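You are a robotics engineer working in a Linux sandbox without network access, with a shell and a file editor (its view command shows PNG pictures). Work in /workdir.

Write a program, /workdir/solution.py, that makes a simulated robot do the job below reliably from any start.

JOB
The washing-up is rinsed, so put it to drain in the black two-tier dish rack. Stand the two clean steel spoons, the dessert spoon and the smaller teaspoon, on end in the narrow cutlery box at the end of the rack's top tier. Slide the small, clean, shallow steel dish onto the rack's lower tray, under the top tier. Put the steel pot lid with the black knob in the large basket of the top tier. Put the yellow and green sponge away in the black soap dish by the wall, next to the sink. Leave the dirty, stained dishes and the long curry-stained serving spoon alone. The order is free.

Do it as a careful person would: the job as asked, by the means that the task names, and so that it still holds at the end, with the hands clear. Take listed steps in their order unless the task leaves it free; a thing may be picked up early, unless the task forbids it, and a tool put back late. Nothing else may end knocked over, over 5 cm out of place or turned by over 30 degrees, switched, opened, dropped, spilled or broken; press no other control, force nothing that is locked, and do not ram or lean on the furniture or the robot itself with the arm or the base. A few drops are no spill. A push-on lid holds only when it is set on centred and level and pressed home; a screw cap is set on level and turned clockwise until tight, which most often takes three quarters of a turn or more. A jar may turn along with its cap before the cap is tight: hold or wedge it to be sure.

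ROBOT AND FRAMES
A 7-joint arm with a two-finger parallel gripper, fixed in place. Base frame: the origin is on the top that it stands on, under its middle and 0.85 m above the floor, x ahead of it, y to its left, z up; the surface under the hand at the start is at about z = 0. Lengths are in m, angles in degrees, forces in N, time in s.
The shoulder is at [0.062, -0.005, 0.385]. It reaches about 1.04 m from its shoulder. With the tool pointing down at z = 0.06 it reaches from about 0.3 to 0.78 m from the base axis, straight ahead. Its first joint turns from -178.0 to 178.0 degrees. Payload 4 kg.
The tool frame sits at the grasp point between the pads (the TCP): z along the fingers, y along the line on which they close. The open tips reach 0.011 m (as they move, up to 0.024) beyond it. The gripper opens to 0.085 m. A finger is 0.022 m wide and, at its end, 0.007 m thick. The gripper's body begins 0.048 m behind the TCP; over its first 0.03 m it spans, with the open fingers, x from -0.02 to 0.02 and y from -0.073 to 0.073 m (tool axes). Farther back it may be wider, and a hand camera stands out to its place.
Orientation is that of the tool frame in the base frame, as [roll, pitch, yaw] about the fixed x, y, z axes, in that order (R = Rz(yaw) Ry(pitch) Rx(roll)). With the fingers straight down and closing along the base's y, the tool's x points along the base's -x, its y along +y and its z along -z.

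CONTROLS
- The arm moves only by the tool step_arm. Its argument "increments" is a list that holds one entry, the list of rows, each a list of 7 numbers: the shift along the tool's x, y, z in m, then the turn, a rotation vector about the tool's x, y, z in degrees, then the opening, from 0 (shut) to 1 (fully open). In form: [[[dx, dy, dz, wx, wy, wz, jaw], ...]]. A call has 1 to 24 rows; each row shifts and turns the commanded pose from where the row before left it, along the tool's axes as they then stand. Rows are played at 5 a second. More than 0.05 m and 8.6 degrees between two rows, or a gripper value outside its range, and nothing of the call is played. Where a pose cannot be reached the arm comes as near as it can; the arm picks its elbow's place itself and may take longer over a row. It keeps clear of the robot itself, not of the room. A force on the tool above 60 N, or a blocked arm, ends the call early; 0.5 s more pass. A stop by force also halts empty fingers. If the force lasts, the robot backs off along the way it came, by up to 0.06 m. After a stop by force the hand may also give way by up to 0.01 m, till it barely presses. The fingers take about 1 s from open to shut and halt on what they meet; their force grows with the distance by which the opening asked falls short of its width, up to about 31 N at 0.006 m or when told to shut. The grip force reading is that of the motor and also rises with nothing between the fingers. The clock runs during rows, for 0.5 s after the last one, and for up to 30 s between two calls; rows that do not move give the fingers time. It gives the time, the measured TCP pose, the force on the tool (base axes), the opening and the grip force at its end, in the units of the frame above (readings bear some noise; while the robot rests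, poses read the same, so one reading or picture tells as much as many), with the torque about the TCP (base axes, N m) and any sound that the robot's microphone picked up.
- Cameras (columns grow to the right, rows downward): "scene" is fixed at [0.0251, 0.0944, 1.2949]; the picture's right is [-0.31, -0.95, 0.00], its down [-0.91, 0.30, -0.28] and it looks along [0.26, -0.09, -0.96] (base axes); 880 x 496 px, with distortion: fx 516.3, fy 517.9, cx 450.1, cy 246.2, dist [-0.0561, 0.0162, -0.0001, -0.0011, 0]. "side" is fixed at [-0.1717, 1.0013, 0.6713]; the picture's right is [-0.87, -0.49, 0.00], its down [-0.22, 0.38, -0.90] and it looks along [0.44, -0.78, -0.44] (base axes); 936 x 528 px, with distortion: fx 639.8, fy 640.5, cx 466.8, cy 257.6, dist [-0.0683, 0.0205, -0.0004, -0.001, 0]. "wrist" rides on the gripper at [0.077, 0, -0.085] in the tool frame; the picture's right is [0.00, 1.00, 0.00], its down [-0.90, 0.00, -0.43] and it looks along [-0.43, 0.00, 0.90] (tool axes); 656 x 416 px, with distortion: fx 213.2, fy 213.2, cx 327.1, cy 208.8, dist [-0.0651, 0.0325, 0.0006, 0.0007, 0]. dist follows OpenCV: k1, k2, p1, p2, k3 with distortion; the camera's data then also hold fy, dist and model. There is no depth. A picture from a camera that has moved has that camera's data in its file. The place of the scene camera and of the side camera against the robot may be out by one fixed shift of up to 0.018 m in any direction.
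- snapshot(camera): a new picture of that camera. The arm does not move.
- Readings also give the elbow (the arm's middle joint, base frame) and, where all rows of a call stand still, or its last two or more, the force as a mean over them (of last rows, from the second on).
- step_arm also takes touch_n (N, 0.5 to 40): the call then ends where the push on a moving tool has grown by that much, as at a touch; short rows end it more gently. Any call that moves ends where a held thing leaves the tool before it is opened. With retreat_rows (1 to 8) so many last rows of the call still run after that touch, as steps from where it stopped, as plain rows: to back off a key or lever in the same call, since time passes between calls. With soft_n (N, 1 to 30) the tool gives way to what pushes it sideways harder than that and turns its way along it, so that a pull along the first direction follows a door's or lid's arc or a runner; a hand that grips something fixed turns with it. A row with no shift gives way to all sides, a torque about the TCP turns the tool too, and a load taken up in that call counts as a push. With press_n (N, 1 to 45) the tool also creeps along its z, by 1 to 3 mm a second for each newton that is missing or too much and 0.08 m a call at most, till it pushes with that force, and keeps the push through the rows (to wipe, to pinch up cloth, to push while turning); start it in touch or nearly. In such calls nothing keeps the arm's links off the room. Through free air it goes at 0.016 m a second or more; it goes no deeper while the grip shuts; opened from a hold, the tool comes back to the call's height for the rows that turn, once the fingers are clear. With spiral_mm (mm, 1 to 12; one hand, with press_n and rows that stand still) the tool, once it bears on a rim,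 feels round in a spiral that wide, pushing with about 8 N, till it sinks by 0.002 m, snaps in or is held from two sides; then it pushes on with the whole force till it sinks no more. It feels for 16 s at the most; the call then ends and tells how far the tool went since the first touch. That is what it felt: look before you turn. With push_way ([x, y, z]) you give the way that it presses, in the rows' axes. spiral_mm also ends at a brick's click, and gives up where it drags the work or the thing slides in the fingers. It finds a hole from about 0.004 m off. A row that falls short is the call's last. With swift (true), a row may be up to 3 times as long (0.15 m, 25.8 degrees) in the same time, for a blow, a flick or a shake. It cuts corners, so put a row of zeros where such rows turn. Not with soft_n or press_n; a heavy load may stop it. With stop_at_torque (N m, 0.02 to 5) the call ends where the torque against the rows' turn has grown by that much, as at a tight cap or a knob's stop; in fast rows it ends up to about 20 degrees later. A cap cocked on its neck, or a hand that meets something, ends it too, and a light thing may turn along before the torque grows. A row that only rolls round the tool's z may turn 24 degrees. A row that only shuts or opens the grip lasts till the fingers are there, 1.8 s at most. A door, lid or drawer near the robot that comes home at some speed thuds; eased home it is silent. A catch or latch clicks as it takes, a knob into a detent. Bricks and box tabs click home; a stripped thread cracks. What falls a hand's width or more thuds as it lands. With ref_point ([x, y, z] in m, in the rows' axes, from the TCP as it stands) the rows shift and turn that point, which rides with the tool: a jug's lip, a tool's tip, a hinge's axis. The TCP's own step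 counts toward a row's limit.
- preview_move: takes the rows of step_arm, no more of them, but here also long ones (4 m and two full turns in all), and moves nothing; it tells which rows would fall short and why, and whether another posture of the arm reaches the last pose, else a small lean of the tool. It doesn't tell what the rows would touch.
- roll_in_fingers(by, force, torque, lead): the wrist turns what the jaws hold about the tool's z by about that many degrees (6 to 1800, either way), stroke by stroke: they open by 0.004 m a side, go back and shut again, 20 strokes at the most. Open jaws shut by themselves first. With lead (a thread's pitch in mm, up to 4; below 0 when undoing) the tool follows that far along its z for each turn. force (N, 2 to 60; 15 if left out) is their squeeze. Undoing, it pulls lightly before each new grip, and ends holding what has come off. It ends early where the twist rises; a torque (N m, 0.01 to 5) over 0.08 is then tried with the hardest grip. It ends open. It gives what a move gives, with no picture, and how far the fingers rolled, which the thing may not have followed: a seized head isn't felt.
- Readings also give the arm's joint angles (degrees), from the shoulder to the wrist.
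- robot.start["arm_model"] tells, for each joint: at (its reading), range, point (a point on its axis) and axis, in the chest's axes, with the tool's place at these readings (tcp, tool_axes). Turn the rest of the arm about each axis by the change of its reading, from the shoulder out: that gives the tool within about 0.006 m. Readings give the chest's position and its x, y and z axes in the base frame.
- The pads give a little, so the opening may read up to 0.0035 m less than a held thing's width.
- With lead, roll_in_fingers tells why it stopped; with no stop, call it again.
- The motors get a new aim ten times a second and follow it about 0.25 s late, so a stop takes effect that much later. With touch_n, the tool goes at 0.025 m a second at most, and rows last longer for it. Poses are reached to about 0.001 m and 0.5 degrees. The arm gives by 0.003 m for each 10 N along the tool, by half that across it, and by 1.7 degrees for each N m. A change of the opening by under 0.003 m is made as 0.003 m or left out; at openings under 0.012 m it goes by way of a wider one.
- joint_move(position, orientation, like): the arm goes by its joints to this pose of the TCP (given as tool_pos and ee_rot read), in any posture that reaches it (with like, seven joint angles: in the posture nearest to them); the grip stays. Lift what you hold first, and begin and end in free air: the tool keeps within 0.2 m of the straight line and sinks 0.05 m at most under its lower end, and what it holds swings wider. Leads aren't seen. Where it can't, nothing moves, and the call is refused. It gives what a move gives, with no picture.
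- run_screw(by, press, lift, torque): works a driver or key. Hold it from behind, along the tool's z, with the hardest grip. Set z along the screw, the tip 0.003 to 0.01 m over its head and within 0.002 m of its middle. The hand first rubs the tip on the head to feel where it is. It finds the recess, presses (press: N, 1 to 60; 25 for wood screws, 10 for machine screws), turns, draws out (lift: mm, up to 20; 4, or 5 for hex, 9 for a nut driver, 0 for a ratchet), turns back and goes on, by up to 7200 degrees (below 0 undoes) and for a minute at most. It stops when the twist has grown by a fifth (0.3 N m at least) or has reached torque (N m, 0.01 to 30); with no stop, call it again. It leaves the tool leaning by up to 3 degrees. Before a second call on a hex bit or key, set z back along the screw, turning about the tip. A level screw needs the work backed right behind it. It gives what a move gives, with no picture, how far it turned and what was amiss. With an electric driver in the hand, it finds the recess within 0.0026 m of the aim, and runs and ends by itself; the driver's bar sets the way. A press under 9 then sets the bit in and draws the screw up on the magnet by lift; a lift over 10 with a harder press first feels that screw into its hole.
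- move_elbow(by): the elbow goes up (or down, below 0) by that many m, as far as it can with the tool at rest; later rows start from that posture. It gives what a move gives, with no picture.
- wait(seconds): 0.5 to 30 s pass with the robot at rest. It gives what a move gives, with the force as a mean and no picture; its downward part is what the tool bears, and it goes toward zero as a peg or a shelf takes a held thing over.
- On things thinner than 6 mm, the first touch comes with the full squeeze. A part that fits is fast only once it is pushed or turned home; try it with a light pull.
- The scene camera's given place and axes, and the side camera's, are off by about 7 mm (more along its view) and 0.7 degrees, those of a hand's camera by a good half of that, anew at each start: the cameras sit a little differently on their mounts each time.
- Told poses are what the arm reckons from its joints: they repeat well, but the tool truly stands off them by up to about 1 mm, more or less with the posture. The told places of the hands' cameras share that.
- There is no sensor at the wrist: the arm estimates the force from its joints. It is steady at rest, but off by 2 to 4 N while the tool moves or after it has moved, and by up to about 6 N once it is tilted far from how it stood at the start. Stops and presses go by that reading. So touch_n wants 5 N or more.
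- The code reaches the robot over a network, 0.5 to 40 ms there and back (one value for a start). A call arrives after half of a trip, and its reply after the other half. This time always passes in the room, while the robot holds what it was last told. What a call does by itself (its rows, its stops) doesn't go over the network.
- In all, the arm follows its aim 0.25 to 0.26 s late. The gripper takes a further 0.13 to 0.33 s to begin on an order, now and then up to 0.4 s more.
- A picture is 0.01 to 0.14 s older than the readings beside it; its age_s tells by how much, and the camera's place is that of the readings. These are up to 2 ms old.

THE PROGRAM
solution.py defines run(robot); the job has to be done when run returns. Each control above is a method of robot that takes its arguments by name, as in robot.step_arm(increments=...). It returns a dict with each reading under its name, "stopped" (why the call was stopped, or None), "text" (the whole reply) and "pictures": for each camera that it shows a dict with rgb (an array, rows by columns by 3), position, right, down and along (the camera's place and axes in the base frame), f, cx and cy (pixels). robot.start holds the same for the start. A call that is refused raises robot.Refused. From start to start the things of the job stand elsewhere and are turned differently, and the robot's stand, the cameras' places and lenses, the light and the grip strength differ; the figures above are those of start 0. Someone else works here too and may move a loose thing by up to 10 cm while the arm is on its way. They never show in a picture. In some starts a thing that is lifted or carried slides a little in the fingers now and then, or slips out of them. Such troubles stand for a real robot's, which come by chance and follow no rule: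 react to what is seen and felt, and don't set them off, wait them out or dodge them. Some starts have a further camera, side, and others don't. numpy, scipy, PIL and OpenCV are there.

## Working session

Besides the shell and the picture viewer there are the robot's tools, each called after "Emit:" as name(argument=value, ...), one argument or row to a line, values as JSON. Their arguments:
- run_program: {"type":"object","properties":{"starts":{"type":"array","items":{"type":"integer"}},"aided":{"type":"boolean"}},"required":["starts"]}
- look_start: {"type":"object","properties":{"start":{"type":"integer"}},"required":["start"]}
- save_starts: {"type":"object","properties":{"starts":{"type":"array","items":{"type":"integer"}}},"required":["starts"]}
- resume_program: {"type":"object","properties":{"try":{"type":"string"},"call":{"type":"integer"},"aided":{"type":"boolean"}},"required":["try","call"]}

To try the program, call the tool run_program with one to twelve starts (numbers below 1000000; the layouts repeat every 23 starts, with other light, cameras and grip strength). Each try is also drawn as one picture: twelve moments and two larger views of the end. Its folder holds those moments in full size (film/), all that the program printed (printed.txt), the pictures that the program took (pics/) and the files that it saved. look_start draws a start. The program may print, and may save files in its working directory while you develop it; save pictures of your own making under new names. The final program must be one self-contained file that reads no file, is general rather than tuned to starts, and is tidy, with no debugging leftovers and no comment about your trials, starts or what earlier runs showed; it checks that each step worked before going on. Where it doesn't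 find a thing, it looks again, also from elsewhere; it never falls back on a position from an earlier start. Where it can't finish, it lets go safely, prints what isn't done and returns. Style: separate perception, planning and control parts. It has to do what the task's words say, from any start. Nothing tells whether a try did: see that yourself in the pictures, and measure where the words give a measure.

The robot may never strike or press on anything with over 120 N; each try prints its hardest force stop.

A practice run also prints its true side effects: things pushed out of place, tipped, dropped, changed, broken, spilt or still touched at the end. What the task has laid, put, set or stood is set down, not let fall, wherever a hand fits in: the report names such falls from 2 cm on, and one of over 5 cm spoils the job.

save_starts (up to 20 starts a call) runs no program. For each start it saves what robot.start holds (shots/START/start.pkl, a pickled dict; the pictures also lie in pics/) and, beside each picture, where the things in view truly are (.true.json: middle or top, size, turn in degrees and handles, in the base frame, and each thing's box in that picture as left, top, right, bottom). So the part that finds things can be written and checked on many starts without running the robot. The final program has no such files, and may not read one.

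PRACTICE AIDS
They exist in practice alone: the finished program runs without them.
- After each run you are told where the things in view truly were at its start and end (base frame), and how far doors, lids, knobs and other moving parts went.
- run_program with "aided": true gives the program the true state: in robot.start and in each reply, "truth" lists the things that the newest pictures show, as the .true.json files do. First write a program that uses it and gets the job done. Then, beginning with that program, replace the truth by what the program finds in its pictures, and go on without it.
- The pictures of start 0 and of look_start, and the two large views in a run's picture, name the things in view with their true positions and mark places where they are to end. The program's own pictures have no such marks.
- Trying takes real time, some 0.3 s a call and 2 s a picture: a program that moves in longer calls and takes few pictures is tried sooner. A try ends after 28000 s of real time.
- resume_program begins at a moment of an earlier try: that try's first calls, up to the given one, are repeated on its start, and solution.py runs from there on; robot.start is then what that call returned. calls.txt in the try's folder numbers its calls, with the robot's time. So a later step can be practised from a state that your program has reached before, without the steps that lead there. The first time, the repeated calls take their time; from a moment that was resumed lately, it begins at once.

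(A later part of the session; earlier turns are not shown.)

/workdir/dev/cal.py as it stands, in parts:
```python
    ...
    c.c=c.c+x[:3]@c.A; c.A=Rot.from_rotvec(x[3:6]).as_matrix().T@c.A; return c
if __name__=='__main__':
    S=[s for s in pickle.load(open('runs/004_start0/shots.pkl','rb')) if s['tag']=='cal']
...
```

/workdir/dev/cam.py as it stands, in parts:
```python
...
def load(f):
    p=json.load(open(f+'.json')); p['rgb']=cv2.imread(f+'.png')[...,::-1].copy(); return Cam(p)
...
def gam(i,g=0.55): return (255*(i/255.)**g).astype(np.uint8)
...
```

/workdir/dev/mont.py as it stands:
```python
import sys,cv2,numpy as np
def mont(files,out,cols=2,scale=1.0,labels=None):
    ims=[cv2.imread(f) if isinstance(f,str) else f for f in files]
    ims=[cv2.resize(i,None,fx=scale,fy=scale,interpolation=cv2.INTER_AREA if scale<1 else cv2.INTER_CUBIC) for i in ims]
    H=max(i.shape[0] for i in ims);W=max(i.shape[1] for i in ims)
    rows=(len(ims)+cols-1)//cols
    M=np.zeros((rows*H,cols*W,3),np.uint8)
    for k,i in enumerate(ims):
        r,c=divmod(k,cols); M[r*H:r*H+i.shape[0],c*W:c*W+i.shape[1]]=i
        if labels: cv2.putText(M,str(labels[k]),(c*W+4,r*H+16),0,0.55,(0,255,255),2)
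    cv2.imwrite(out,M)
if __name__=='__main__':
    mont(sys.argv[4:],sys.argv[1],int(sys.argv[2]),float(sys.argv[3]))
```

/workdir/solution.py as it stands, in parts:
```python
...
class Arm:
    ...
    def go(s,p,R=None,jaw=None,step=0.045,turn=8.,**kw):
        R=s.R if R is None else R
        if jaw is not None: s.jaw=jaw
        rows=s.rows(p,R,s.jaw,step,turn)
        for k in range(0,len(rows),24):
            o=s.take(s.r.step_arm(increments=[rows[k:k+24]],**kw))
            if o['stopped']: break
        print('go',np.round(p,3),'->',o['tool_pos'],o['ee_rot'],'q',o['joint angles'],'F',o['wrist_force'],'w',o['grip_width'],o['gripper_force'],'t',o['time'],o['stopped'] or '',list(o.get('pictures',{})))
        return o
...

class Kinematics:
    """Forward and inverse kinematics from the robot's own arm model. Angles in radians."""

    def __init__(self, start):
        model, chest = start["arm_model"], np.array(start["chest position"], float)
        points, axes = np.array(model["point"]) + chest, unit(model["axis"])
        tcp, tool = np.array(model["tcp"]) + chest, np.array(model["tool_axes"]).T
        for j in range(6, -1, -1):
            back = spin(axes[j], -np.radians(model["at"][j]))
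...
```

```bash
cd /workdir; mkdir -p dev/src
cat > dev/src/00_head.py <<'E'
"""Puts the rinsed washing-up in the dish rack and the sponge in the soap dish.

Perception finds the furniture and the things with the hand's camera, planning chooses grasps and
collision-free motions, and control carries them out and checks each step.
Lengths are in metres and poses are 4 x 4 matrices in the base frame.
"""
import heapq
import itertools
from dataclasses import dataclass, field

import cv2
import numpy as np
from scipy import ndimage
from scipy.optimize import least_squares
from scipy.spatial.transform import Rotation as Rot

# Geometry ---------------------------------------------------------------------------------------

X, Y, Z = np.eye(3)


def unit(v):
    v = np.asarray(v, float)
    return v / np.maximum(np.linalg.norm(v, axis=-1, keepdims=True), 1e-12)


def spin(axis, angle):
    """Rotation matrices about a unit axis by angles in radians (any batch shape)."""
    x, y, z = axis
    k = np.array([[0, -z, y], [z, 0, -x], [-y, x, 0]], float)
    a = np.asarray(angle, float)[..., None, None]
    return np.eye(3) + np.sin(a) * k + (1 - np.cos(a)) * (k @ k)


def frame(position=(0, 0, 0), rotation=np.eye(3)):
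    pose = np.eye(4)
    pose[:3, :3], pose[:3, 3] = rotation, position
    return pose


def shift(x=0.0, y=0.0, z=0.0):
    return frame((x, y, z))


def turn(axis, degrees):
    return frame(rotation=spin(axis, np.radians(degrees)))


def flat(x, y, yaw=0.0, z=0.0):
    """The pose of a thing that stands level."""
    return shift(x, y, z) @ turn(Z, yaw)


def yaw_of(pose):
    return np.degrees(np.arctan2(pose[1, 0], pose[0, 0]))


def place(pose, points):
    """Points given in a pose's own axes, in the base frame."""
    return np.asarray(points, float) @ pose[:3, :3].T + pose[:3, 3]


def hand(heading=0.0, tilt=0.0, bank=0.0):
    """The tool's orientation, in degrees. The camera looks toward the heading. A positive tilt swings
    the fingers from straight down toward the heading (camera below), a positive bank to its left."""
    return turn(Z, heading) @ turn(Y, -tilt) @ turn(X, bank) @ np.diag([-1.0, 1.0, -1.0, 1.0])


def between(a, b, step=0.01, degrees=3.0):
    """Evenly spaced poses on the straight way from a to b, without a."""
    move, twist = b[:3, 3] - a[:3, 3], Rot.from_matrix(a[:3, :3].T @ b[:3, :3]).as_rotvec()
    count = int(np.ceil(max(np.linalg.norm(move) / step, np.degrees(np.linalg.norm(twist)) / degrees, 1)))
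    return [frame(a[:3, 3] + t * move, a[:3, :3] @ Rot.from_rotvec(t * twist).as_matrix())
            for t in np.arange(1, count + 1) / count]


inv = np.linalg.inv
E
cat > dev/src/20_kin.py <<'E'


# Planning: the arm and the room -------------------------------------------------------------------

FULL_OPENING = 0.085


class Kinematics:
    """Forward and inverse kinematics from the robot's own arm model. Joint angles are in radians."""

    def __init__(self, start):
        model, chest = start["arm_model"], np.array(start["chest position"], float)
        points, axes = np.array(model["point"]) + chest, unit(model["axis"])
        tcp, tool = np.array(model["tcp"]) + chest, np.array(model["tool_axes"]).T
        for j in range(6, -1, -1):
            back = spin(axes[j], -np.radians(model["at"][j]))
            points[j + 1:] = (points[j + 1:] - points[j]) @ back.T + points[j]
            axes[j + 1:] = axes[j + 1:] @ back.T
            tcp, tool = back @ (tcp - points[j]) + points[j], back @ tool
        self.axes, self.tool = np.round(axes), np.round(tool)
        self.points = np.vstack([points, tcp])
        self.limits = np.radians(model["range"])
        self.shoulder = np.array([points[0, 0], points[0, 1], points[1, 2]])
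        self.upper, self.fore = points[3, 2] - points[1, 2], points[5, 2] - points[3, 2]
        self.wrist = tcp[2] - points[5, 2]

    def forward(self, q):
        """Joint points followed by the TCP (n, 8, 3), joint axes (n, 7, 3) and tool rotations (n, 3, 3)."""
        q = np.atleast_2d(q)
        link = np.broadcast_to(np.eye(3), (len(q), 3, 3))
        points, axes = [np.broadcast_to(self.points[0], (len(q), 3))], []
        for j in range(7):
            axes.append(link @ self.axes[j])
            link = link @ spin(self.axes[j], q[:, j])
            points.append(points[-1] + link @ (self.points[j + 1] - self.points[j]))
        return np.stack(points, 1), np.stack(axes, 1), link @ self.tool

    def pose(self, q):
        points, _, tool = self.forward(q)
        return frame(points[0, 7], tool[0])

    def follow(self, q, pose, steps=2):
        """The postures that the least joint motion leads to from q, and how far each misses the pose."""
        q = np.array(np.atleast_2d(q), float)
        for step in range(steps + 1):
            points, axes, tool = self.forward(q)
            twist = Rot.from_matrix(pose[:3, :3] @ tool.transpose(0, 2, 1)).as_rotvec()
            error = np.hstack([pose[:3, 3] - points[:, 7], 0.3 * twist])
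            if step < steps:
                jac = np.concatenate([np.cross(axes, points[:, 7:] - points[:, :7]), 0.3 * axes], 2)
                gram = jac.transpose(0, 2, 1) @ jac + 1e-5 * np.eye(6)
                q += (jac @ np.linalg.solve(gram, error[..., None]))[..., 0]
        return q, np.linalg.norm(error, axis=1)

    def slack(self, q):
        """The distance to the nearest joint limit."""
        return np.minimum(q - self.limits[:, 0], self.limits[:, 1] - q).min(-1)

    def postures(self, pose):
        """Postures that reach a pose, for a range of elbow swivels and both ways of bending the wrist."""
        reach = pose[:3, 3] - self.wrist * pose[:3, 2] - self.shoulder
        span = np.linalg.norm(reach)
        bend = (span ** 2 - self.upper ** 2 - self.fore ** 2) / (2 * self.upper * self.fore)
        if abs(bend) >= 1:
            return np.zeros((0, 7))
        along, line = (span ** 2 + self.upper ** 2 - self.fore ** 2) / (2 * span), reach / span
        aside = spin(line, np.radians(np.arange(-60, 61, 10))) @ unit(Z - line[2] * line)
        elbow = along * line + np.sqrt(self.upper ** 2 - along ** 2) * aside
        q = np.zeros((len(elbow), 7))
        q[:, 0], q[:, 1] = np.arctan2(elbow[:, 1], elbow[:, 0]), np.arccos(elbow[:, 2] / self.upper)
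        link = spin(self.axes[0], q[:, 0]) @ spin(self.axes[1], q[:, 1])
        fore = np.einsum("nji,nj->ni", link, reach - elbow)
        q[:, 2], q[:, 3] = -np.arctan2(fore[:, 1], fore[:, 0]), np.arccos(bend)
        link = link @ spin(self.axes[2], q[:, 2]) @ spin(self.axes[3], q[:, 3])
        rest = link.transpose(0, 2, 1) @ pose[:3, :3] @ self.tool.T
        q[:, 4] = -np.arctan2(rest[:, 1, 2], rest[:, 0, 2])
        q[:, 5] = np.arccos(np.clip(rest[:, 2, 2], -1, 1))
        q[:, 6] = -np.arctan2(rest[:, 2, 1], -rest[:, 2, 0])
        flipped = q.copy()
        flipped[:, 4:] = q[:, 4:] * [1, -1, 1] - np.pi * np.sign(q[:, 4:]) * [1, 0, 1]
        q, miss = self.follow(np.vstack([q, flipped]), pose, steps=3)
        return q[(miss < 0.001) & (self.slack(q) > 0)]


def fingertip(opening):
    """How far the fingertips reach beyond the TCP."""
    return np.interp(opening, [0, 0.026, 0.045, 0.065, 0.085], [0.024, 0.0238, 0.0215, 0.0175, 0.011])


def hand_spheres(opening):
    """Spheres (x, y, z, radius) in the tool frame: those that fill the pads, and the rest of the hand."""
    tip, half = fingertip(opening), opening / 2
    pads = [(x, side * (half + 0.0035), tip - back, 0.0035)
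            for x in (-0.0078, 0.0078) for side in (-1, 1) for back in (0.003, 0.017, 0.031)]
    knuckle, hinge = np.array([half + 0.014, tip - 0.047]), np.array([0.051 + opening / 8, -0.068])
    body = [(x, side * y, z, 0.012) for x in (-0.008, 0.008) for side in (-1, 1)
            for y, z in np.linspace(knuckle, hinge, 4)]
    body += [(0, y, -0.078, 0.02) for y in (-0.025, 0, 0.025)]
    body += [(0.026 * np.cos(a), 0.026 * np.sin(a), -0.099, 0.013) for a in np.arange(8) * np.pi / 4]
    body += [(0, 0, z, 0.04) for z in np.arange(-0.125, -0.26, -0.025)]
    body += [(-0.048, y, z, 0.012) for y in (-0.007, 0.007) for z in (-0.093, -0.105, -0.118)]
    body += [(0.083, 0, -0.098, 0.02), (0.053, 0, -0.11, 0.012)]
    body += [(0.062, y, -0.153, 0.019) for y in (-0.031, -0.01, 0.01, 0.031)]
    return np.array(pads), np.array(body)


@dataclass
class Solid:
    """An upright box with rounded corners: its footprint is half +- (x, y), widened by a radius."""
    name: str
    pose: np.ndarray
    half: tuple
    bottom: float
    top: float
    radius: float = 0.0


def box(name, pose, xs, ys, zs):
    centre = pose @ shift(np.mean(xs), np.mean(ys))
    return Solid(name, centre, (np.ptp(xs) / 2, np.ptp(ys) / 2), min(zs), max(zs))


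def drum(name, centre, radius, bottom, top):
    return Solid(name, flat(*centre[:2]), (0, 0), bottom, top, radius)


def distance(solids, points):
    """Signed distances (solid, point) from points to solids."""
    rows = np.array([[*s.pose[:2, 3], *s.pose[:2, 0], *s.half, s.bottom, s.top, s.radius] for s in solids])
    cx, cy, cos, sin, half_x, half_y, bottom, top, radius = rows.T[:, :, None].astype(np.float32)
    x, y, z = np.asarray(points, np.float32).reshape(-1, 3).T
    u = np.abs((x - cx) * cos + (y - cy) * sin) - half_x
    v = np.abs((y - cy) * cos - (x - cx) * sin) - half_y
    side = np.hypot(np.maximum(u, 0), np.maximum(v, 0)) + np.minimum(np.maximum(u, v), 0) - radius
    height = np.maximum(bottom - z, z - top)
    return np.hypot(np.maximum(side, 0), np.maximum(height, 0)) + np.minimum(np.maximum(side, height), 0)
E
cat > dev/src/22_plan.py <<'E'


@dataclass
class Load:
    """What the hand carries: spheres in the tool frame, and the tool-frame direction to be kept upward."""
    spheres: np.ndarray = field(default_factory=lambda: np.zeros((0, 4)))
    up: np.ndarray = None


class Planner:
    """Checks postures against the solids of the room, and finds ways between them."""
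    LIMIT_SLACK = np.radians(3)
    ARM_MARGIN = 0.015
    FREE_MARGIN = 0.02
    OWN_PARTS = [box("plate", np.eye(4), (-0.11, 0.135), (-0.15, 0.225), (0, 0.1)),
                 drum("pole", (-0.05, 0.165), 0.05, 0, 1.5)]
    COLUMN = drum("column", (0.06, 0), 0.07, 0, 0.45)

    def __init__(self, kinematics):
        self.kin = kinematics
        self.solids = []

    def spheres_gap(self, centres, radii, solids):
        """The least gap between each set of spheres (n, k, 3) and the solids."""
        low, high = centres.min((0, 1)), centres.max((0, 1))
        reach = distance(solids, (low + high) / 2)[:, 0] - np.linalg.norm(high - low) / 2 - radii.max()
        near = [solid for solid, gap in zip(solids, reach) if gap < 0.08]
        if not near:
            return np.full(len(centres), 0.08)
        gaps = distance(near, centres).min(0).reshape(centres.shape[:2]) - radii
        return np.minimum(gaps.min(1), 0.08)

    def hand_gap(self, poses, spheres, skip=()):
        """The gap between spheres that ride on the tool and the room, at each pose."""
        if not len(spheres):
            return np.full(len(poses), 0.08)
        poses = np.asarray(poses)
        centres = spheres[:, :3] @ poses[:, :3, :3].transpose(0, 2, 1) + poses[:, None, :3, 3]
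        solids = [s for s in self.solids if s.name not in skip] + self.OWN_PARTS + [self.COLUMN]
        return self.spheres_gap(centres, spheres[:, 3], solids)

    def arm_gap(self, q):
        """The gap between the arm's links and the room, less the margin that they must keep."""
        points = self.kin.forward(q)[0]
        shoulder, elbow, wrist = points[:, 1:2], points[:, 3:4], points[:, 5:6]
        t = np.linspace(0.2, 1, 6)[:, None]
        centres = np.concatenate([shoulder + t * (elbow - shoulder), elbow + t * (wrist - elbow)], 1)
        radii = np.array([0.055] * 5 + [0.075] + [0.055] * 5 + [0.058])
        return self.spheres_gap(centres, radii, self.solids + self.OWN_PARTS) - self.ARM_MARGIN

    def freedom(self, q, opening, load):
        """Positive for postures that are fit for travel: clear of everything, with the load upright."""
        points, _, tool = self.kin.forward(q)
        poses = np.concatenate([tool, points[:, 7, :, None]], 2)
        spheres = np.vstack([*hand_spheres(opening), load.spheres])
        gap = np.minimum(self.arm_gap(q), self.hand_gap(poses, spheres) - self.FREE_MARGIN)
        if load.up is not None:
            gap = np.minimum(gap, 0.2 * ((tool @ load.up)[:, 2] - np.cos(np.radians(35))))
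        return gap

    def straight(self, q, poses):
        """Follows straight tool moves through the poses from each posture in q. Returns the postures
        that manage it within the limits and clear of the room, and those in which they end."""
        first, last = np.atleast_2d(q), np.atleast_2d(q)
        for a, b in zip(poses, poses[1:]):
            for pose in between(a, b, step=0.025, degrees=6):
                if not len(first):
                    return first, last
                moved, miss = self.kin.follow(last, pose)
                good = ((miss < 0.002) & (self.kin.slack(moved) > self.LIMIT_SLACK)
                        & (np.abs(moved - last).max(1) < 0.45) & (self.arm_gap(moved) > 0))
                first, last = first[good], moved[good]
        return first, last

    def effort(self, start, q):
        """The cost of going to postures q: joint travel, and more for cramped or swivelled postures."""
        cramp = np.maximum(0.3 - self.kin.slack(q), 0) + np.maximum(0.3 - np.abs(q[:, 5]), 0)
        return np.abs(q - start).max(1) + 0.2 * np.abs(q - start).sum(1) + 5 * cramp + 0.7 * np.abs(q[:, 2])

    def entries(self, start, poses):
        """Postures at the first pose from which the tool can go straight through the rest, easiest first."""
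        q = self.kin.postures(poses[0])
        if len(q):
            q = q[(self.kin.slack(q) > self.LIMIT_SLACK) & (self.arm_gap(q) > 0)]
        first, last = self.straight(q, poses)
        order = np.argsort(self.effort(start, first))
        return first[order], last[order]

    def route(self, start, goal, opening, load, seed=0):
        """Postures to pass on a free way from start to goal, straight in joint space; None if there is none."""
        rng = np.random.default_rng(seed)
        ends = np.minimum(self.freedom(np.array([start, goal]), opening, load) - 0.001, 0)
        known = {}

        def passable(nodes, a, b):
            key = (nodes[a].tobytes(), nodes[b].tobytes())
            if key not in known:
                count = int(np.abs(nodes[b] - nodes[a]).max() / 0.035) + 2
                q = np.linspace(nodes[a], nodes[b], count)
                need = np.zeros(count)
                for end, gap in zip((start, goal), ends):
                    need = np.minimum(need, np.where(np.abs(q - end).max(1) < 0.25, gap, 0))
                known[key] = all((self.freedom(q[part], opening, load) >= need[part]).all()
                                 for part in (slice(count // 2 % 6, None, 6), slice(None)))
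            return known[key]

        for count in (0, 60, 240):
            nodes = np.vstack([start, goal, self.stopovers(start, goal, count, rng)])
            nodes = nodes[(self.freedom(nodes, opening, load) > 0.005) | (np.arange(len(nodes)) < 2)]
            apart = np.abs(nodes[:, None] - nodes)
            cost = apart.max(2) + 0.15 * apart.sum(2) + 0.3
            queue, parent, tried = [(0.0, 0.0, 0, 0)], {}, 0
            while queue and tried < 1500:
                _, spent, node, source = heapq.heappop(queue)
                if node in parent:
                    continue
                tried += 1
                if node != source and not passable(nodes, source, node):
                    continue
                parent[node] = source
                if node == 1:
                    way = [1]
                    while parent[way[-1]]:
                        way.append(parent[way[-1]])
                    return nodes[way[::-1]]
                for other in set(range(len(nodes))) - set(parent):
                    total = spent + cost[node, other]
                    heapq.heappush(queue, (total + 1.5 * cost[other, 1] * (other != 1), total, other, node))
        return None

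    def stopovers(self, start, goal, count, rng):
        """Random postures near the ends and between them, with the tool raised and drawn in."""
        found = []
        for _ in range(count):
            t = np.clip(rng.uniform(-0.3, 1.3), 0, 1)
            q = start + t * (goal - start)
            pose = self.kin.pose(q)
            outward = unit((pose[:3, 3] - self.kin.shoulder) * [1, 1, 0])
            spot = self.kin.shoulder * [1, 1, 0] + rng.uniform(0.3, 0.5) * outward + rng.uniform(0.2, 0.52) * Z
            aim = frame(pose[:3, 3] + rng.uniform(0.3, 1) * (spot - pose[:3, 3]) + rng.normal(0, 0.03, 3), pose[:3, :3])
            if 0 < t < 1 and rng.random() < 0.6:
                side = self.kin.pose(start if rng.random() < 0.5 else goal)[:3, :3]
                twist = Rot.from_matrix(pose[:3, :3] @ side.T).as_quat()
                aim[:3, :3] = Rot.from_quat(twist * [0, 0, 1, 1] + [0, 0, 0, 1e-9]).as_matrix() @ side
            for pose in between(pose, aim, step=0.1, degrees=20):
                q = self.kin.follow(q, pose, steps=1)[0]
            found.append(q[0])
        found = np.array(found).reshape(-1, 7)
        return found[self.kin.slack(found) > self.LIMIT_SLACK]
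E
cat > dev/src/30_arm.py <<'E'


# Control: the arm ---------------------------------------------------------------------------------

class Trouble(Exception):
    """A step did not go as planned."""


class Arm:
    """Moves the robot and keeps track of its readings and of the pose that it was told to hold."""

    def __init__(self, robot, planner):
        self.robot, self.planner = robot, planner
        self.opening = FULL_OPENING
        self.load = Load()
        self.note(robot.start)
        self.aim = self.pose

    def note(self, reply):
        self.pose = frame(reply["tool_pos"], Rot.from_euler("xyz", reply["ee_rot"], degrees=True).as_matrix())
        self.joints = np.radians(reply["joint angles"])
        self.width = reply["grip_width"]
        self.force = np.array(reply["wrist_force"], float)
        self.stopped = reply["stopped"]
        self.reply = reply

    def play(self, rows, **options):
        rows = [[*map(float, row), float(np.clip(self.opening / FULL_OPENING, 0, 1))] for row in rows]
        self.note(self.robot.step_arm(increments=[rows], **options))

    def glide(self, *poses, step=0.025, degrees=5.0, touch=None):
        """Moves straight through the poses. Returns False if a touch or anything else ended it early."""
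        way = [self.aim]
        for pose in poses:
            way += between(way[-1], pose, step, degrees)
        steps = [inv(a) @ b for a, b in zip(way, way[1:])]
        rows = [[*s[:3, 3], *Rot.from_matrix(s[:3, :3]).as_rotvec(degrees=True)] for s in steps]
        for first in range(0, len(rows), 24):
            self.play(rows[first:first + 24], **({"touch_n": touch} if touch else {}))
            if self.stopped:
                self.aim = self.pose
                return False
        self.aim = way[-1]
        return True

    def set_opening(self, opening, rows=1):
        self.opening = opening
        self.play([[0] * 6] * rows)
        if self.stopped:
            self.aim = self.pose

    def travel(self, goal):
        """Goes to a posture through free air."""
        for attempt in range(3):
            way = self.planner.route(self.joints, goal, self.width, self.load, seed=attempt)
            if way is None:
                continue
            try:
                for q in way:
                    self.swing(q)
                return
            except self.robot.Refused as refusal:
                print("REFUSED", refusal)
                continue
        raise Trouble("no free way was found")

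    def swing(self, q):
        """Goes straight in joint space, in parts short enough for the tool not to stray or sink."""
        kin = self.planner.kin
        tcp = kin.forward(np.linspace(self.joints, q, 11))[0][:, 7]
        stray = np.linalg.norm(tcp - np.linspace(tcp[0], tcp[-1], 11), axis=1).max()
        if stray > 0.1 or tcp[:, 2].min() < min(tcp[0, 2], tcp[-1, 2]) - 0.03:
            self.swing((self.joints + q) / 2)
        pose = kin.pose(q)
        self.note(self.robot.joint_move(
            position=pose[:3, 3].tolist(), like=np.degrees(q).tolist(),
            orientation=Rot.from_matrix(pose[:3, :3]).as_euler("xyz", degrees=True).tolist()))
        self.aim = self.pose if self.stopped else pose
        if self.stopped:
            raise Trouble(self.stopped)

    def reach(self, *poses):
        """Travels to the first pose, in a posture from which the tool can go straight through the rest."""
        postures, _ = self.planner.entries(self.joints, poses)
        if not len(postures):
            raise Trouble("a pose is out of reach")
        self.travel(postures[0])
E
cat > dev/devlib.py <<'E'


import pickle
np.set_printoptions(precision=4,suppress=True,linewidth=170)
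def truth_room(T,skip=()):
    tray=T['dish rack lower tray']['top']; soap=T['black soap dish']; sx,sy=(soap['top'][:2] if 'top' in soap else np.add(soap['centre'][:2],(0.008,-0.001)))
    room=flat(sx-0.055,sy+0.284); rack=flat(*tray[:2]); I=np.eye(4)
    S=[box('counter',I,(-2,2),(-2,2),(-1,0)),box('wall',room,(0.805,2),(-2,2),(0,2)),box('wall',room,(-2,2),(-2,-0.39),(0,2)),
       box('wall',room,(0.05,0.36),(-2,-0.375),(0.25,0.57)),box('tap',room,(-0.6,-0.2),(-0.4,-0.15),(0,0.45)),
       box('shelf',room,(0.475,1),(0.29,2),(0.675,1)),box('shelf',room,(0.66,1),(0.4,2),(0.59,1)),
       box('rack',rack,(-0.146,0.146),(-0.246,0.246),(0.255,0.273)),box('rack',rack,(-0.132,0.132),(-0.246,0.246),(0.172,0.273)),
       box('rack',rack,(-0.146,0.146),(0.219,0.246),(0,0.273)),box('rack',rack,(-0.146,0.146),(-0.246,-0.219),(0,0.273)),
       box('tray',rack,(-0.146,0.146),(-0.246,0.246),(0,0.05)),
       box('soap',room,(-0.11,0.203),(-0.383,-0.183),(0,0.05)),drum('bottle',place(room,(-0.017,-0.296,0)),0.03,0,0.17),
       box('dirty',room,(0.36,0.8),(0.68,1.5),(0,0.045)),box('dirty',room,(0.2,0.8),(0.88,1.5),(0,0.15))]
    for n,r,h in (('pot lid',0.09,0.056),('steel chutney dish',0.046,0.03),('sponge',0.055,0.032)):
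        if n in T and n not in skip and T[n]['centre'][2]<0.04: S.append(drum(n,T[n]['centre'],r,0,h))
    for n in ('spoon','teaspoon'):
        if n in T and n not in skip and T[n]['centre'][2]<0.04:
            L,W,H=T[n]['size']; S.append(box(n,flat(*T[n]['centre'][:2],T[n]['yaw']),(-L/2,L/2),(-W/2,W/2),(0,H)))
    return S
class Dev:
    def __init__(s,robot):
        s.r=robot; s.K=Kinematics(robot.start); s.P=Planner(s.K); s.a=Arm(robot,s.P); s.shots=[]; s.T={}
        s.upd(robot.start); s.P.solids=truth_room(s.T); s.rack=flat(*s.T['dish rack lower tray']['top'][:2])
    def upd(s,o):
        for t in o.get('truth') or []: s.T[t['name']]=t
    def shot(s,cam='wrist',tag=''):
        o=s.r.snapshot(camera=cam); s.upd(o)
        s.shots.append(dict(pic=o['pictures'][cam],tag=tag,cam=cam,pose=s.a.pose.copy(),truth=o.get('truth'),w=s.a.width)); return o
    def say(s,tag,*names):
        o=s.a.reply; s.upd(o)
        print(tag,'t',o['time'],o['tool_pos'],o['ee_rot'],'F',o['wrist_force'],'w',o['grip_width'],o['gripper_force'],(o['stopped'] or '')[:110],o.get('sound',''))
        for n in names: print('     ',{k:v for k,v in s.T[n].items() if k not in('box','size')})
    def dump(s): pickle.dump(s.shots,open('shots.pkl','wb'))
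E
cat > dev/e3.py <<'E'
def probe(d,xy,z0,z1,R,name):
    a=d.a
    a.glide(shift(*xy,z0)@R)
    free=a.glide(shift(*xy,z1)@R,step=0.005,touch=5)
    tips=place(a.pose,[[sx*0.011,0,0.024] for sx in (-1,1)])
    print('PROBE',name,xy,'lowest corner',tips[np.argmin(tips[:,2])],'free' if free else 'touch',a.force)
    a.glide(shift(*xy,z0)@R)
def run(robot):
    d=Dev(robot); a=d.a
    try:
        a.reach(shift(0.38,0.36,0.16)@hand(-20)); d.shot('wrist','dish')
        a.reach(shift(0.30,0.405,0.06)@hand(180,-45)); d.shot('wrist','dish')
        a.reach(shift(0.24,0.325,0.05)@hand(90,45)); d.shot('wrist','dish')
        a.reach(shift(0.29,0.34,0.06)@hand(-90,50)); a.glide(shift(0.29,0.315,0.035)@hand(-90,50)); d.shot('wrist','spoon')
        a.glide(shift(0.29,0.33,0.08)@hand(-90,50))
        a.reach(shift(0.53,0.37,0.06)@hand(-20,45)); d.shot('wrist','lid')
        a.reach(shift(0.44,0.45,0.06)@hand(90,50)); a.glide(shift(0.44,0.49,0.035)@hand(90,50)); d.shot('wrist','teaspoon'); a.glide(shift(0.44,0.45,0.08)@hand(90,50))
        a.set_opening(0)
        R=hand(-90)
        a.reach(shift(0.581,0.039,0.34)@R,shift(0.581,0.039,0.2)@R,shift(0.581,-0.16,0.2)@R)
        probe(d,(0.581,0.039),0.32,0.195,R,'box floor')
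        probe(d,(0.581,-0.010),0.32,0.27,R,'divider')
        probe(d,(0.581,0.097),0.32,0.27,R,'rim')
        a.glide(shift(0.581,-0.16,0.32)@R)
        for x in (0.55,0.565,0.581,0.61): probe(d,(x,-0.16),0.24,0.195,R,'basket')
        a.glide(shift(0.581,-0.16,0.34)@R)
        R=hand(0,50)
        a.set_opening(0.085)
        a.reach(shift(0.39,-0.22,0.12)@R,shift(0.41,-0.22,0.06)@R,shift(0.5,-0.22,0.06)@R); d.shot('wrist','front'); print(np.degrees(a.joints))
        a.glide(shift(0.41,-0.22,0.08)@R); d.shot('wrist','front')
        a.set_opening(0)
        for x in (0.415,0.425,0.435,0.445,0.455,0.465): probe(d,(x,-0.22),0.08,0.035,R,'tray')
        d.shot('side','front')
        for x in (0.485,0.50):
            a.glide(shift(x,-0.22,0.064)@R,step=0.005,touch=5); d.say('in')
            a.glide(shift(x,-0.22,0.16)@R,step=0.005,touch=5); d.say('up'); print(a.reply['torque'])
            a.glide(shift(x,-0.22,0.064)@R)
        a.glide(shift(0.47,-0.22,0.08)@R,shift(0.40,-0.22,0.09)@R)
    finally: d.dump()
E
cat > dev/mk.sh <<'E'
#!/bin/bash
cd /workdir; cat dev/src/00_head.py dev/src/20_kin.py dev/src/22_plan.py dev/src/30_arm.py dev/devlib.py "$@" > solution.py
E
chmod +x dev/mk.sh; dev/mk.sh dev/e3.py
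cat > dev/fake.py <<'E'
"""kinematic stand-in for the robot: dry runs of planning code"""
import pickle,json,numpy as np,sys,time
from scipy.spatial.transform import Rotation as Rot
class Fake:
    class Refused(Exception): pass
    def __init__(s,i,M):
        s.M=M; s.start=pickle.load(open(f'/workdir/shots/{i}/start.pkl','rb')); T={}
        for c in s.start['pictures']:
            for t in json.load(open(f'/workdir/shots/{i}/pics/000_{c}.true.json'))['things']: T[t['name']]=t
        s.start['truth']=list(T.values()); s.K=M['Kinematics'](s.start); s.q=np.radians(s.start['joint angles']); s.w=0.085; s.t=0; s.verbose=True
    def rep(s):
        p=s.K.pose(s.q)
        return dict(tool_pos=list(np.round(p[:3,3],4)),ee_rot=list(np.round(Rot.from_matrix(p[:3,:3]).as_euler('xyz',degrees=True),2)),grip_width=s.w,gripper_force=0,wrist_force=[0,0,0],torque=[0,0,0],stopped=None,time=round(s.t,1),truth=s.start['truth'],**{'joint angles':list(np.degrees(s.q))})
    def joint_move(s,position,orientation,like):
        d=np.abs(np.array(like)-np.degrees(s.q)).max(); s.t+=0.9+d/20; s.q=np.radians(like)
        if s.verbose: print('   jm',np.round(position,2),np.round(like),'travel',round(d))
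        return s.rep()
    def step_arm(s,increments,**k):
        p=s.K.pose(s.q)
        for r in increments[0]:
            p=p@s.M['frame'](r[:3],Rot.from_rotvec(r[3:6],degrees=True).as_matrix()); q,m=s.K.follow(s.q,p,4); s.q=q[0]; s.w=r[6]*0.085; s.t+=0.2
            if m[0]>0.002 or s.K.slack(s.q)<0: print('   !! short',m,np.degrees(s.q).round())
        s.t+=0.5; return s.rep()
    def snapshot(s,camera): return dict(s.rep(),pictures=s.start['pictures'])
if __name__=='__main__':
    import os; M={}; exec(compile(open('/workdir/solution.py').read(),'solution.py','exec'),M); os.chdir('/tmp')
    for i in sys.argv[1:]:
        t=time.time(); r=Fake(int(i),M); M['run'](r); print('start',i,'cpu',round(time.time()-t,1),'sim',round(r.t))
E
python3 dev/fake.py 0
```

```text
   jm [0.36 0.29 0.31] [ 37.  21. -10. 101.   4.  59. 121.] travel 22
   jm [0.38 0.36 0.16] [ 48.  40.  -0.  98.   0.  42. 112.] travel 19
   jm [0.29 0.54 0.09] [ 68.  51.   0. 105. -47.  -2.  61.] travel 51
   jm [0.3  0.41 0.06] [ 87.  61.   0. 112. -94. -45.  10.] travel 51Traceback (most recent call last):
  File "/workdir/dev/fake.py", line 28, in <module>
    t=time.time(); r=Fake(int(i),M); M['run'](r); print('start',i,'cpu',round(time.time()-t,1),'sim',round(r.t))
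                                     ~~~~~~~~^^^
  File "solution.py", line 497, in run
    a.reach(shift(0.24,0.325,0.05)@hand(90,45)); d.shot('wrist','dish')
    ~~~~~~~^^^^^^^^^^^^^^^^^^^^^^^^^^^^^^^^^^^^
  File "solution.py", line 448, in reach
    raise Trouble("a pose is out of reach")
Trouble: a pose is out of reach
```

```bash
cd /workdir; python3 - <<'E'
s=open('dev/e3.py').read()
s=s.replace("a.reach(shift(0.30,0.405,0.06)@hand(180,-45)); d.shot('wrist','dish')","a.reach(shift(0.25,0.405,0.075)@hand(0,0)); d.shot('wrist','dish')")
s=s.replace("a.reach(shift(0.24,0.325,0.05)@hand(90,45)); d.shot('wrist','dish')","a.reach(shift(0.27,0.405,0.075)@hand(180,50)); a.glide(shift(0.30,0.405,0.055)@hand(180,50)); d.shot('wrist','dish'); a.glide(shift(0.30,0.405,0.09)@hand(180,50))")
s=s.replace("a.reach(shift(0.29,0.34,0.06)@hand(-90,50)); a.glide(shift(0.29,0.315,0.035)@hand(-90,50)); d.shot('wrist','spoon')","a.reach(shift(0.33,0.27,0.08)@hand(-90,50)); a.glide(shift(0.33,0.26,0.04)@hand(-90,50)); d.shot('wrist','spoon')")
s=s.replace("a.glide(shift(0.29,0.33,0.08)@hand(-90,50))","a.glide(shift(0.33,0.27,0.09)@hand(-90,50))")
s=s.replace("a.reach(shift(0.44,0.45,0.06)@hand(90,50)); a.glide(shift(0.44,0.49,0.035)@hand(90,50)); d.shot('wrist','teaspoon'); a.glide(shift(0.44,0.45,0.08)@hand(90,50))","a.reach(shift(0.446,0.535,0.08)@hand(126,50)); a.glide(shift(0.446,0.535,0.033)@hand(126,50)); d.shot('wrist','teaspoon'); a.glide(shift(0.446,0.535,0.08)@hand(126,50))")
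s=s.replace("shift(0.53,0.37,0.06)@hand(-20,45)","shift(0.55,0.34,0.09)@hand(-20,45)")
open('dev/e3.py','w').write(s)
E
dev/mk.sh dev/e3.py; python3 dev/fake.py 0 2>&1 | grep -v PROBE
```

```text
   jm [0.36 0.29 0.31] [ 37.  21. -10. 101.   4.  59. 121.] travel 22
   jm [0.38 0.36 0.16] [ 48.  40.  -0.  98.   0.  42. 112.] travel 19
   jm [0.25 0.4  0.07] [ 65.  48.  -0. 107.   0.  26. 115.] travel 16
   jm [0.23 0.37 0.14] [ 49.  53.  -0.  89. -22.  68.  12.] travel 103
   jm [0.27 0.4  0.08] [ 42.  72.   0.  68. -31.  83. -26.] travel 38
   jm [0.3  0.23 0.12] [51. 64.  1. 79.  6. 86.  6.] travel 36
   jm [0.33 0.27 0.08] [62. 69.  0. 76. 21. 82. 16.] travel 15
   jm [0.55 0.34 0.09] [55. 60.  0. 94. 78. 44. 37.] travel 56
   jm [0.55 0.45 0.17] [43. 45.  1. 99. 99. -3. 72.] travel 47
   jm [0.41 0.41 0.3 ] [ 30.  30.   3. 104. 120. -50. 106.] travel 47
   jm [0.45 0.53 0.08] [ 33.  74.   0.  61. 122. -65. 128.] travel 44
   jm [0.7  0.45 0.23] [ 32.  53.  10.  80.  88. -28. 105.] travel 37
   jm [0.72 0.12 0.34] [ 32.  31.  20. 100.  53.  10.  82.] travel 37
   jm [0.58 0.04 0.34] [ 4. 32.  0. 75. -0. 73. 86.] travel 63
Traceback (most recent call last):
  File "/workdir/dev/fake.py", line 28, in <module>
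    t=time.time(); r=Fake(int(i),M); M['run'](r); print('start',i,'cpu',round(time.time()-t,1),'sim',round(r.t))
                                     ~~~~~~~~^^^
  File "solution.py", line 513, in run
    a.reach(shift(0.39,-0.22,0.12)@R,shift(0.41,-0.22,0.06)@R,shift(0.5,-0.22,0.06)@R); d.shot('wrist','front'); print(np.degrees(a.joints))
    ~~~~~~~^^^^^^^^^^^^^^^^^^^^^^^^^^^^^^^^^^^^^^^^^^^^^^^^^^^^^^^^^^^^^^^^^^^^^^^^^^^
  File "solution.py", line 448, in reach
    raise Trouble("a pose is out of reach")
Trouble: a pose is out of reach
```

```bash
cd /workdir; cat > dev/t.py <<'E'
import sys; sys.path.insert(0,'dev')
M={}; exec(open('solution.py').read(),M); globals().update(M)
from fake import Fake
for i in (0,11):
    d=Dev(Fake(i,M)); print('start',i,d.rack[:2,3])
    for cam in (1,-1):
      for tilt in ((40,50) if cam==1 else (60,)):
        for h in (-60,-40,-20,0,20):
            row=''
            for y in np.arange(0.15,-0.16,-0.03):
                R=hand(h,tilt) if cam==1 else hand(h+180,-tilt)
                f=lambda x,z: d.rack@shift(x,y,z)@R
                q,_=d.P.entries(d.a.joints,[f(-0.21,0.09),f(-0.11,0.085),f(-0.08,0.065)])
                row+=f'{len(q):3d}' if len(q) else '  .'
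            print(cam,tilt,f'{h:4d}',row)
E
python3 dev/t.py
```

```text
start 0 [ 0.581 -0.138]
1 40  -60  16  .  .  .  .  .  .  .  .  .  .
1 40  -40   .  .  .  .  .  .  .  .  .  .  .
1 40  -20   .  .  .  .  .  .  .  .  .  .  .
1 40    0   .  .  .  .  .  .  .  .  .  8  9
1 40   20   .  .  .  .  .  .  6  6  6  .  .
1 50  -60  13 13  .  .  .  .  .  .  .  .  .
1 50  -40   .  .  .  .  .  .  .  .  .  .  .
1 50  -20   .  .  .  .  .  .  .  .  .  .  .
1 50    0   .  .  .  .  .  .  .  .  .  3  4
1 50   20   .  .  .  .  .  .  3  3  .  .  .
-1 60  -60  11 11 11 16  .  .  .  .  .  .  .
-1 60  -40   .  .  .  .  .  .  .  .  .  .  .
-1 60  -20   .  .  .  .  .  .  .  .  .  .  .
-1 60    0   .  .  .  .  .  .  .  .  .  .  .
-1 60   20   .  .  .  .  .  1  1  .  .  .  .
start 11 [ 0.531 -0.188]
1 40  -60   .  .  .  .  .  .  .  .  .  .  .
1 40  -40   .  .  .  .  .  .  .  .  .  .  .
1 40  -20   .  .  .  .  .  .  .  .  .  . 13
1 40    0   .  .  .  .  .  .  .  5  9 11 12
1 40   20   .  .  .  .  . 10  8  7  7  .  .
1 50  -60   .  .  .  .  .  .  .  .  .  .  .
1 50  -40   .  .  .  .  .  .  .  .  .  .  .
1 50  -20   .  .  .  .  .  .  .  .  .  .  6
1 50    0   .  .  .  .  .  .  .  2  3  3  3
1 50   20   .  .  .  .  .  4  4  4  .  .  .
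-1 60  -60  19  .  .  .  .  .  .  .  .  .  .
-1 60  -40   .  .  .  .  .  .  .  .  .  .  .
-1 60  -20   .  .  .  .  .  .  .  .  .  .  .
-1 60    0   .  .  .  .  .  .  .  .  .  .  .
-1 60   20   .  .  .  .  .  .  .  .  .  .  .
```

```bash
cd /workdir; python3 - <<'E'
s=open('dev/e3.py').read()
s=s.replace("-0.22,","-0.26,").replace("shift(0.39,-0.26,0.12)","shift(0.42,-0.26,0.11)")
open('dev/e3.py','w').write(s)
E
dev/mk.sh dev/e3.py; python3 dev/fake.py 0 2>&1 | grep -v PROBE | tail -14
```

```text
   jm [0.72 0.12 0.34] [ 32.  31.  20. 100.  53.  10.  82.] travel 37
   jm [0.58 0.04 0.34] [ 4. 32.  0. 75. -0. 73. 86.] travel 63
   jm [ 0.52 -0.03  0.4 ] [-15.  31.   9.  74. -29.  94.  65.] travel 43
   jm [ 0.39 -0.26  0.31] [-33.  20.  48. 136. -86.  62. -36.] travel 101
   jm [ 0.38 -0.27  0.16] [ -44.   53.   39.  139. -106.   81.   -5.] travel 33
   jm [ 0.42 -0.26  0.11] [ -40.   62.   33.  136. -118.   82.   -4.] travel 12
[ -39.8563   61.9565   33.2537  135.9965 -118.0117   81.5337   -3.5135]
in t 127.5 [np.float64(0.485), np.float64(-0.26), np.float64(0.064)] [np.float64(-180.0), np.float64(50.0), np.float64(180.0)] F [0, 0, 0] w 0.0 0  
up t 132.0 [np.float64(0.485), np.float64(-0.26), np.float64(0.16)] [np.float64(-180.0), np.float64(50.0), np.float64(180.0)] F [0, 0, 0] w 0.0 0  
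[0, 0, 0]
in t 134.6 [np.float64(0.5), np.float64(-0.26), np.float64(0.064)] [np.float64(-180.0), np.float64(50.0), np.float64(180.0)] F [0, 0, 0] w 0.0 0  
up t 139.1 [np.float64(0.5), np.float64(-0.26), np.float64(0.16)] [np.float64(-180.0), np.float64(50.0), np.float64(180.0)] F [0, 0, 0] w 0.0 0  
[0, 0, 0]
start 0 cpu 0.9 sim 142
```

Emit:
run_program(
  starts=[0],
  aided=true,
)

```text
start 0: the program ran to its end; ended at 128 s after 85 calls; force stops 0; side effects: none; picture: runs/005_start0/film.png
truly, at the start (base frame, m): spoon middle [0.293, 0.274, 0.009], turned 179.0 degrees; dish rack cutlery box top [0.581, 0.039, 0.179], turned 180.0 degrees; teaspoon middle [0.446, 0.535, 0.007], turned -144.0 degrees; steel chutney dish middle [0.241, 0.405, 0.015], turned 68.0 degrees; dish rack lower tray top [0.581, -0.138, 0.033], turned 180.0 degrees; pot lid middle [0.624, 0.311, 0.028], turned 101.0 degrees; dish rack top basket top [0.581, -0.186, 0.179], turned 180.0 degrees; sponge middle [0.7, 0.509, 0.016]; black soap dish top [0.055, -0.284, 0.004], turned 180.0 degrees; canister middle [0.65, 0.43, 0.773], turned -97.0 degrees
truly, at the end (base frame, m): spoon middle [0.293, 0.274, 0.009], turned 179.0 degrees; dish rack cutlery box top [0.581, 0.038, 0.179], turned -180.0 degrees; teaspoon middle [0.446, 0.535, 0.007], turned -144.0 degrees; steel chutney dish middle [0.241, 0.405, 0.015], turned 68.0 degrees; dish rack lower tray top [0.582, -0.139, 0.033], turned -180.0 degrees; pot lid middle [0.624, 0.311, 0.028], turned 101.0 degrees; dish rack top basket top [0.583, -0.187, 0.179], turned -180.0 degrees; sponge middle [0.7, 0.509, 0.016]; black soap dish top [0.055, -0.284, 0.004], turned 180.0 degrees; drying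 mat middle [0.527, -0.133, 0.002], turned 180.0 degrees; dish rack middle [0.582, -0.139, 0.138], turned -180.0 degrees; sink wall socket switch middle [0.276, -0.39, 0.31], turned to -7.0 degrees (shut -7.0, open 7.0); scrub pad middle [0.089, -0.291, 0.01]; black soap dish middle [0.047, -0.283, 0.025], turned 180.0 degrees; dish soap bottle middle [-0.017, -0.296, 0.084], turned -178.0 degrees; lid middle [-0.017, -0.296, 0.157], turned -178.0 degrees
truly, parts that move: sink wall socket switch turns from -7 (shut) to 7 (open) degrees: -7 at the start, -7 to -7 on the way, -7 at the end
PROBE box floor (0.581, 0.039) lowest corner [0.5805 0.028  0.1787] touch [-1.5 -0.9  0.8]
PROBE divider (0.581, -0.01) lowest corner [ 0.5812 -0.0209  0.2704] touch [-2.   0.5  2.1]
PROBE rim (0.581, 0.097) lowest corner [0.5816 0.1075 0.2724] touch [-0.8 -0.6  1. ]
PROBE basket (0.55, -0.16) lowest corner [ 0.5516 -0.1488  0.2166] touch [ 0.3 -3.5  1.1]
PROBE basket (0.565, -0.16) lowest corner [ 0.5657 -0.1713  0.1805] touch [ 1.1 -1.   1.8]
PROBE basket (0.581, -0.16) lowest corner [ 0.579  -0.1705  0.1786] touch [-0.1 -1.9  1.2]
PROBE basket (0.61, -0.16) lowest corner [ 0.609  -0.1712  0.2166] touch [-1.8 -0.8 -0.8]
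[ -40.6   61.6   32.2  136.  -118.    80.6   -2.9]
PROBE tray (0.415, -0.22) lowest corner [ 0.4259 -0.2206  0.0351] touch [1.5 0.5 3.8]
PROBE tray (0.425, -0.22) lowest corner [ 0.437  -0.2192  0.0465] touch [1.3 0.7 1.5]
PROBE tray (0.435, -0.22) lowest corner [ 0.4461 -0.2198  0.0467] touch [4.2 1.3 1. ]
PROBE tray (0.445, -0.22) lowest corner [ 0.4572 -0.2204  0.0388] touch [ 3.8 -0.3  1.8]
PROBE tray (0.455, -0.22) lowest corner [ 0.4658 -0.2195  0.0335] touch [ 2.5 -0.2 -0.6]
PROBE tray (0.465, -0.22) lowest corner [ 0.4757 -0.221   0.0334] touch [1.6 1.2 1.7]
in t 120.7 [0.4859, -0.2595, 0.0639] [-179.6, 49.7, -179.7] F [2.5, 0.4, 1.4] w 0.0 25.0  
up t 122.3 [0.486, -0.2601, 0.0797] [-179.7, 49.8, -179.8] F [4.5, 0.2, 0.1] w 0.0 25.0 stopped in row 5: the force on the tool changed by as much as was asked; the commanded pose now lies on the ro 
[-0.15, 0.52, 0.04]
in t 124.3 [0.5003, -0.2597, 0.0638] [179.7, 50.0, 179.8] F [3.6, 1.0, -0.7] w 0.0 25.1  
up t 125.5 [0.5001, -0.2592, 0.0705] [179.7, 50.2, 179.8] F [2.3, -1.9, 0.4] w 0.0 25.1 stopped in row 4: the force on the tool changed by as much as was asked; the commanded pose now lies on the ro 
[0.01, 0.25, 0.3]
```

```bash
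cd /workdir
python3 - <<'E'
import sys; sys.path.insert(0,'dev')
from cam import *
from mont import mont
S=pickle.load(open('runs/005_start0/shots.pkl','rb'))
print([s['tag'] for s in S])
mont([gam(s['pic']['rgb'],0.7)[:300,:,::-1].copy() for s in S[1:7]],'dev/m1.png',2,1.2)
E
```

```text
['dish', 'dish', 'dish', 'spoon', 'lid', 'teaspoon', 'front', 'front', 'front']
```

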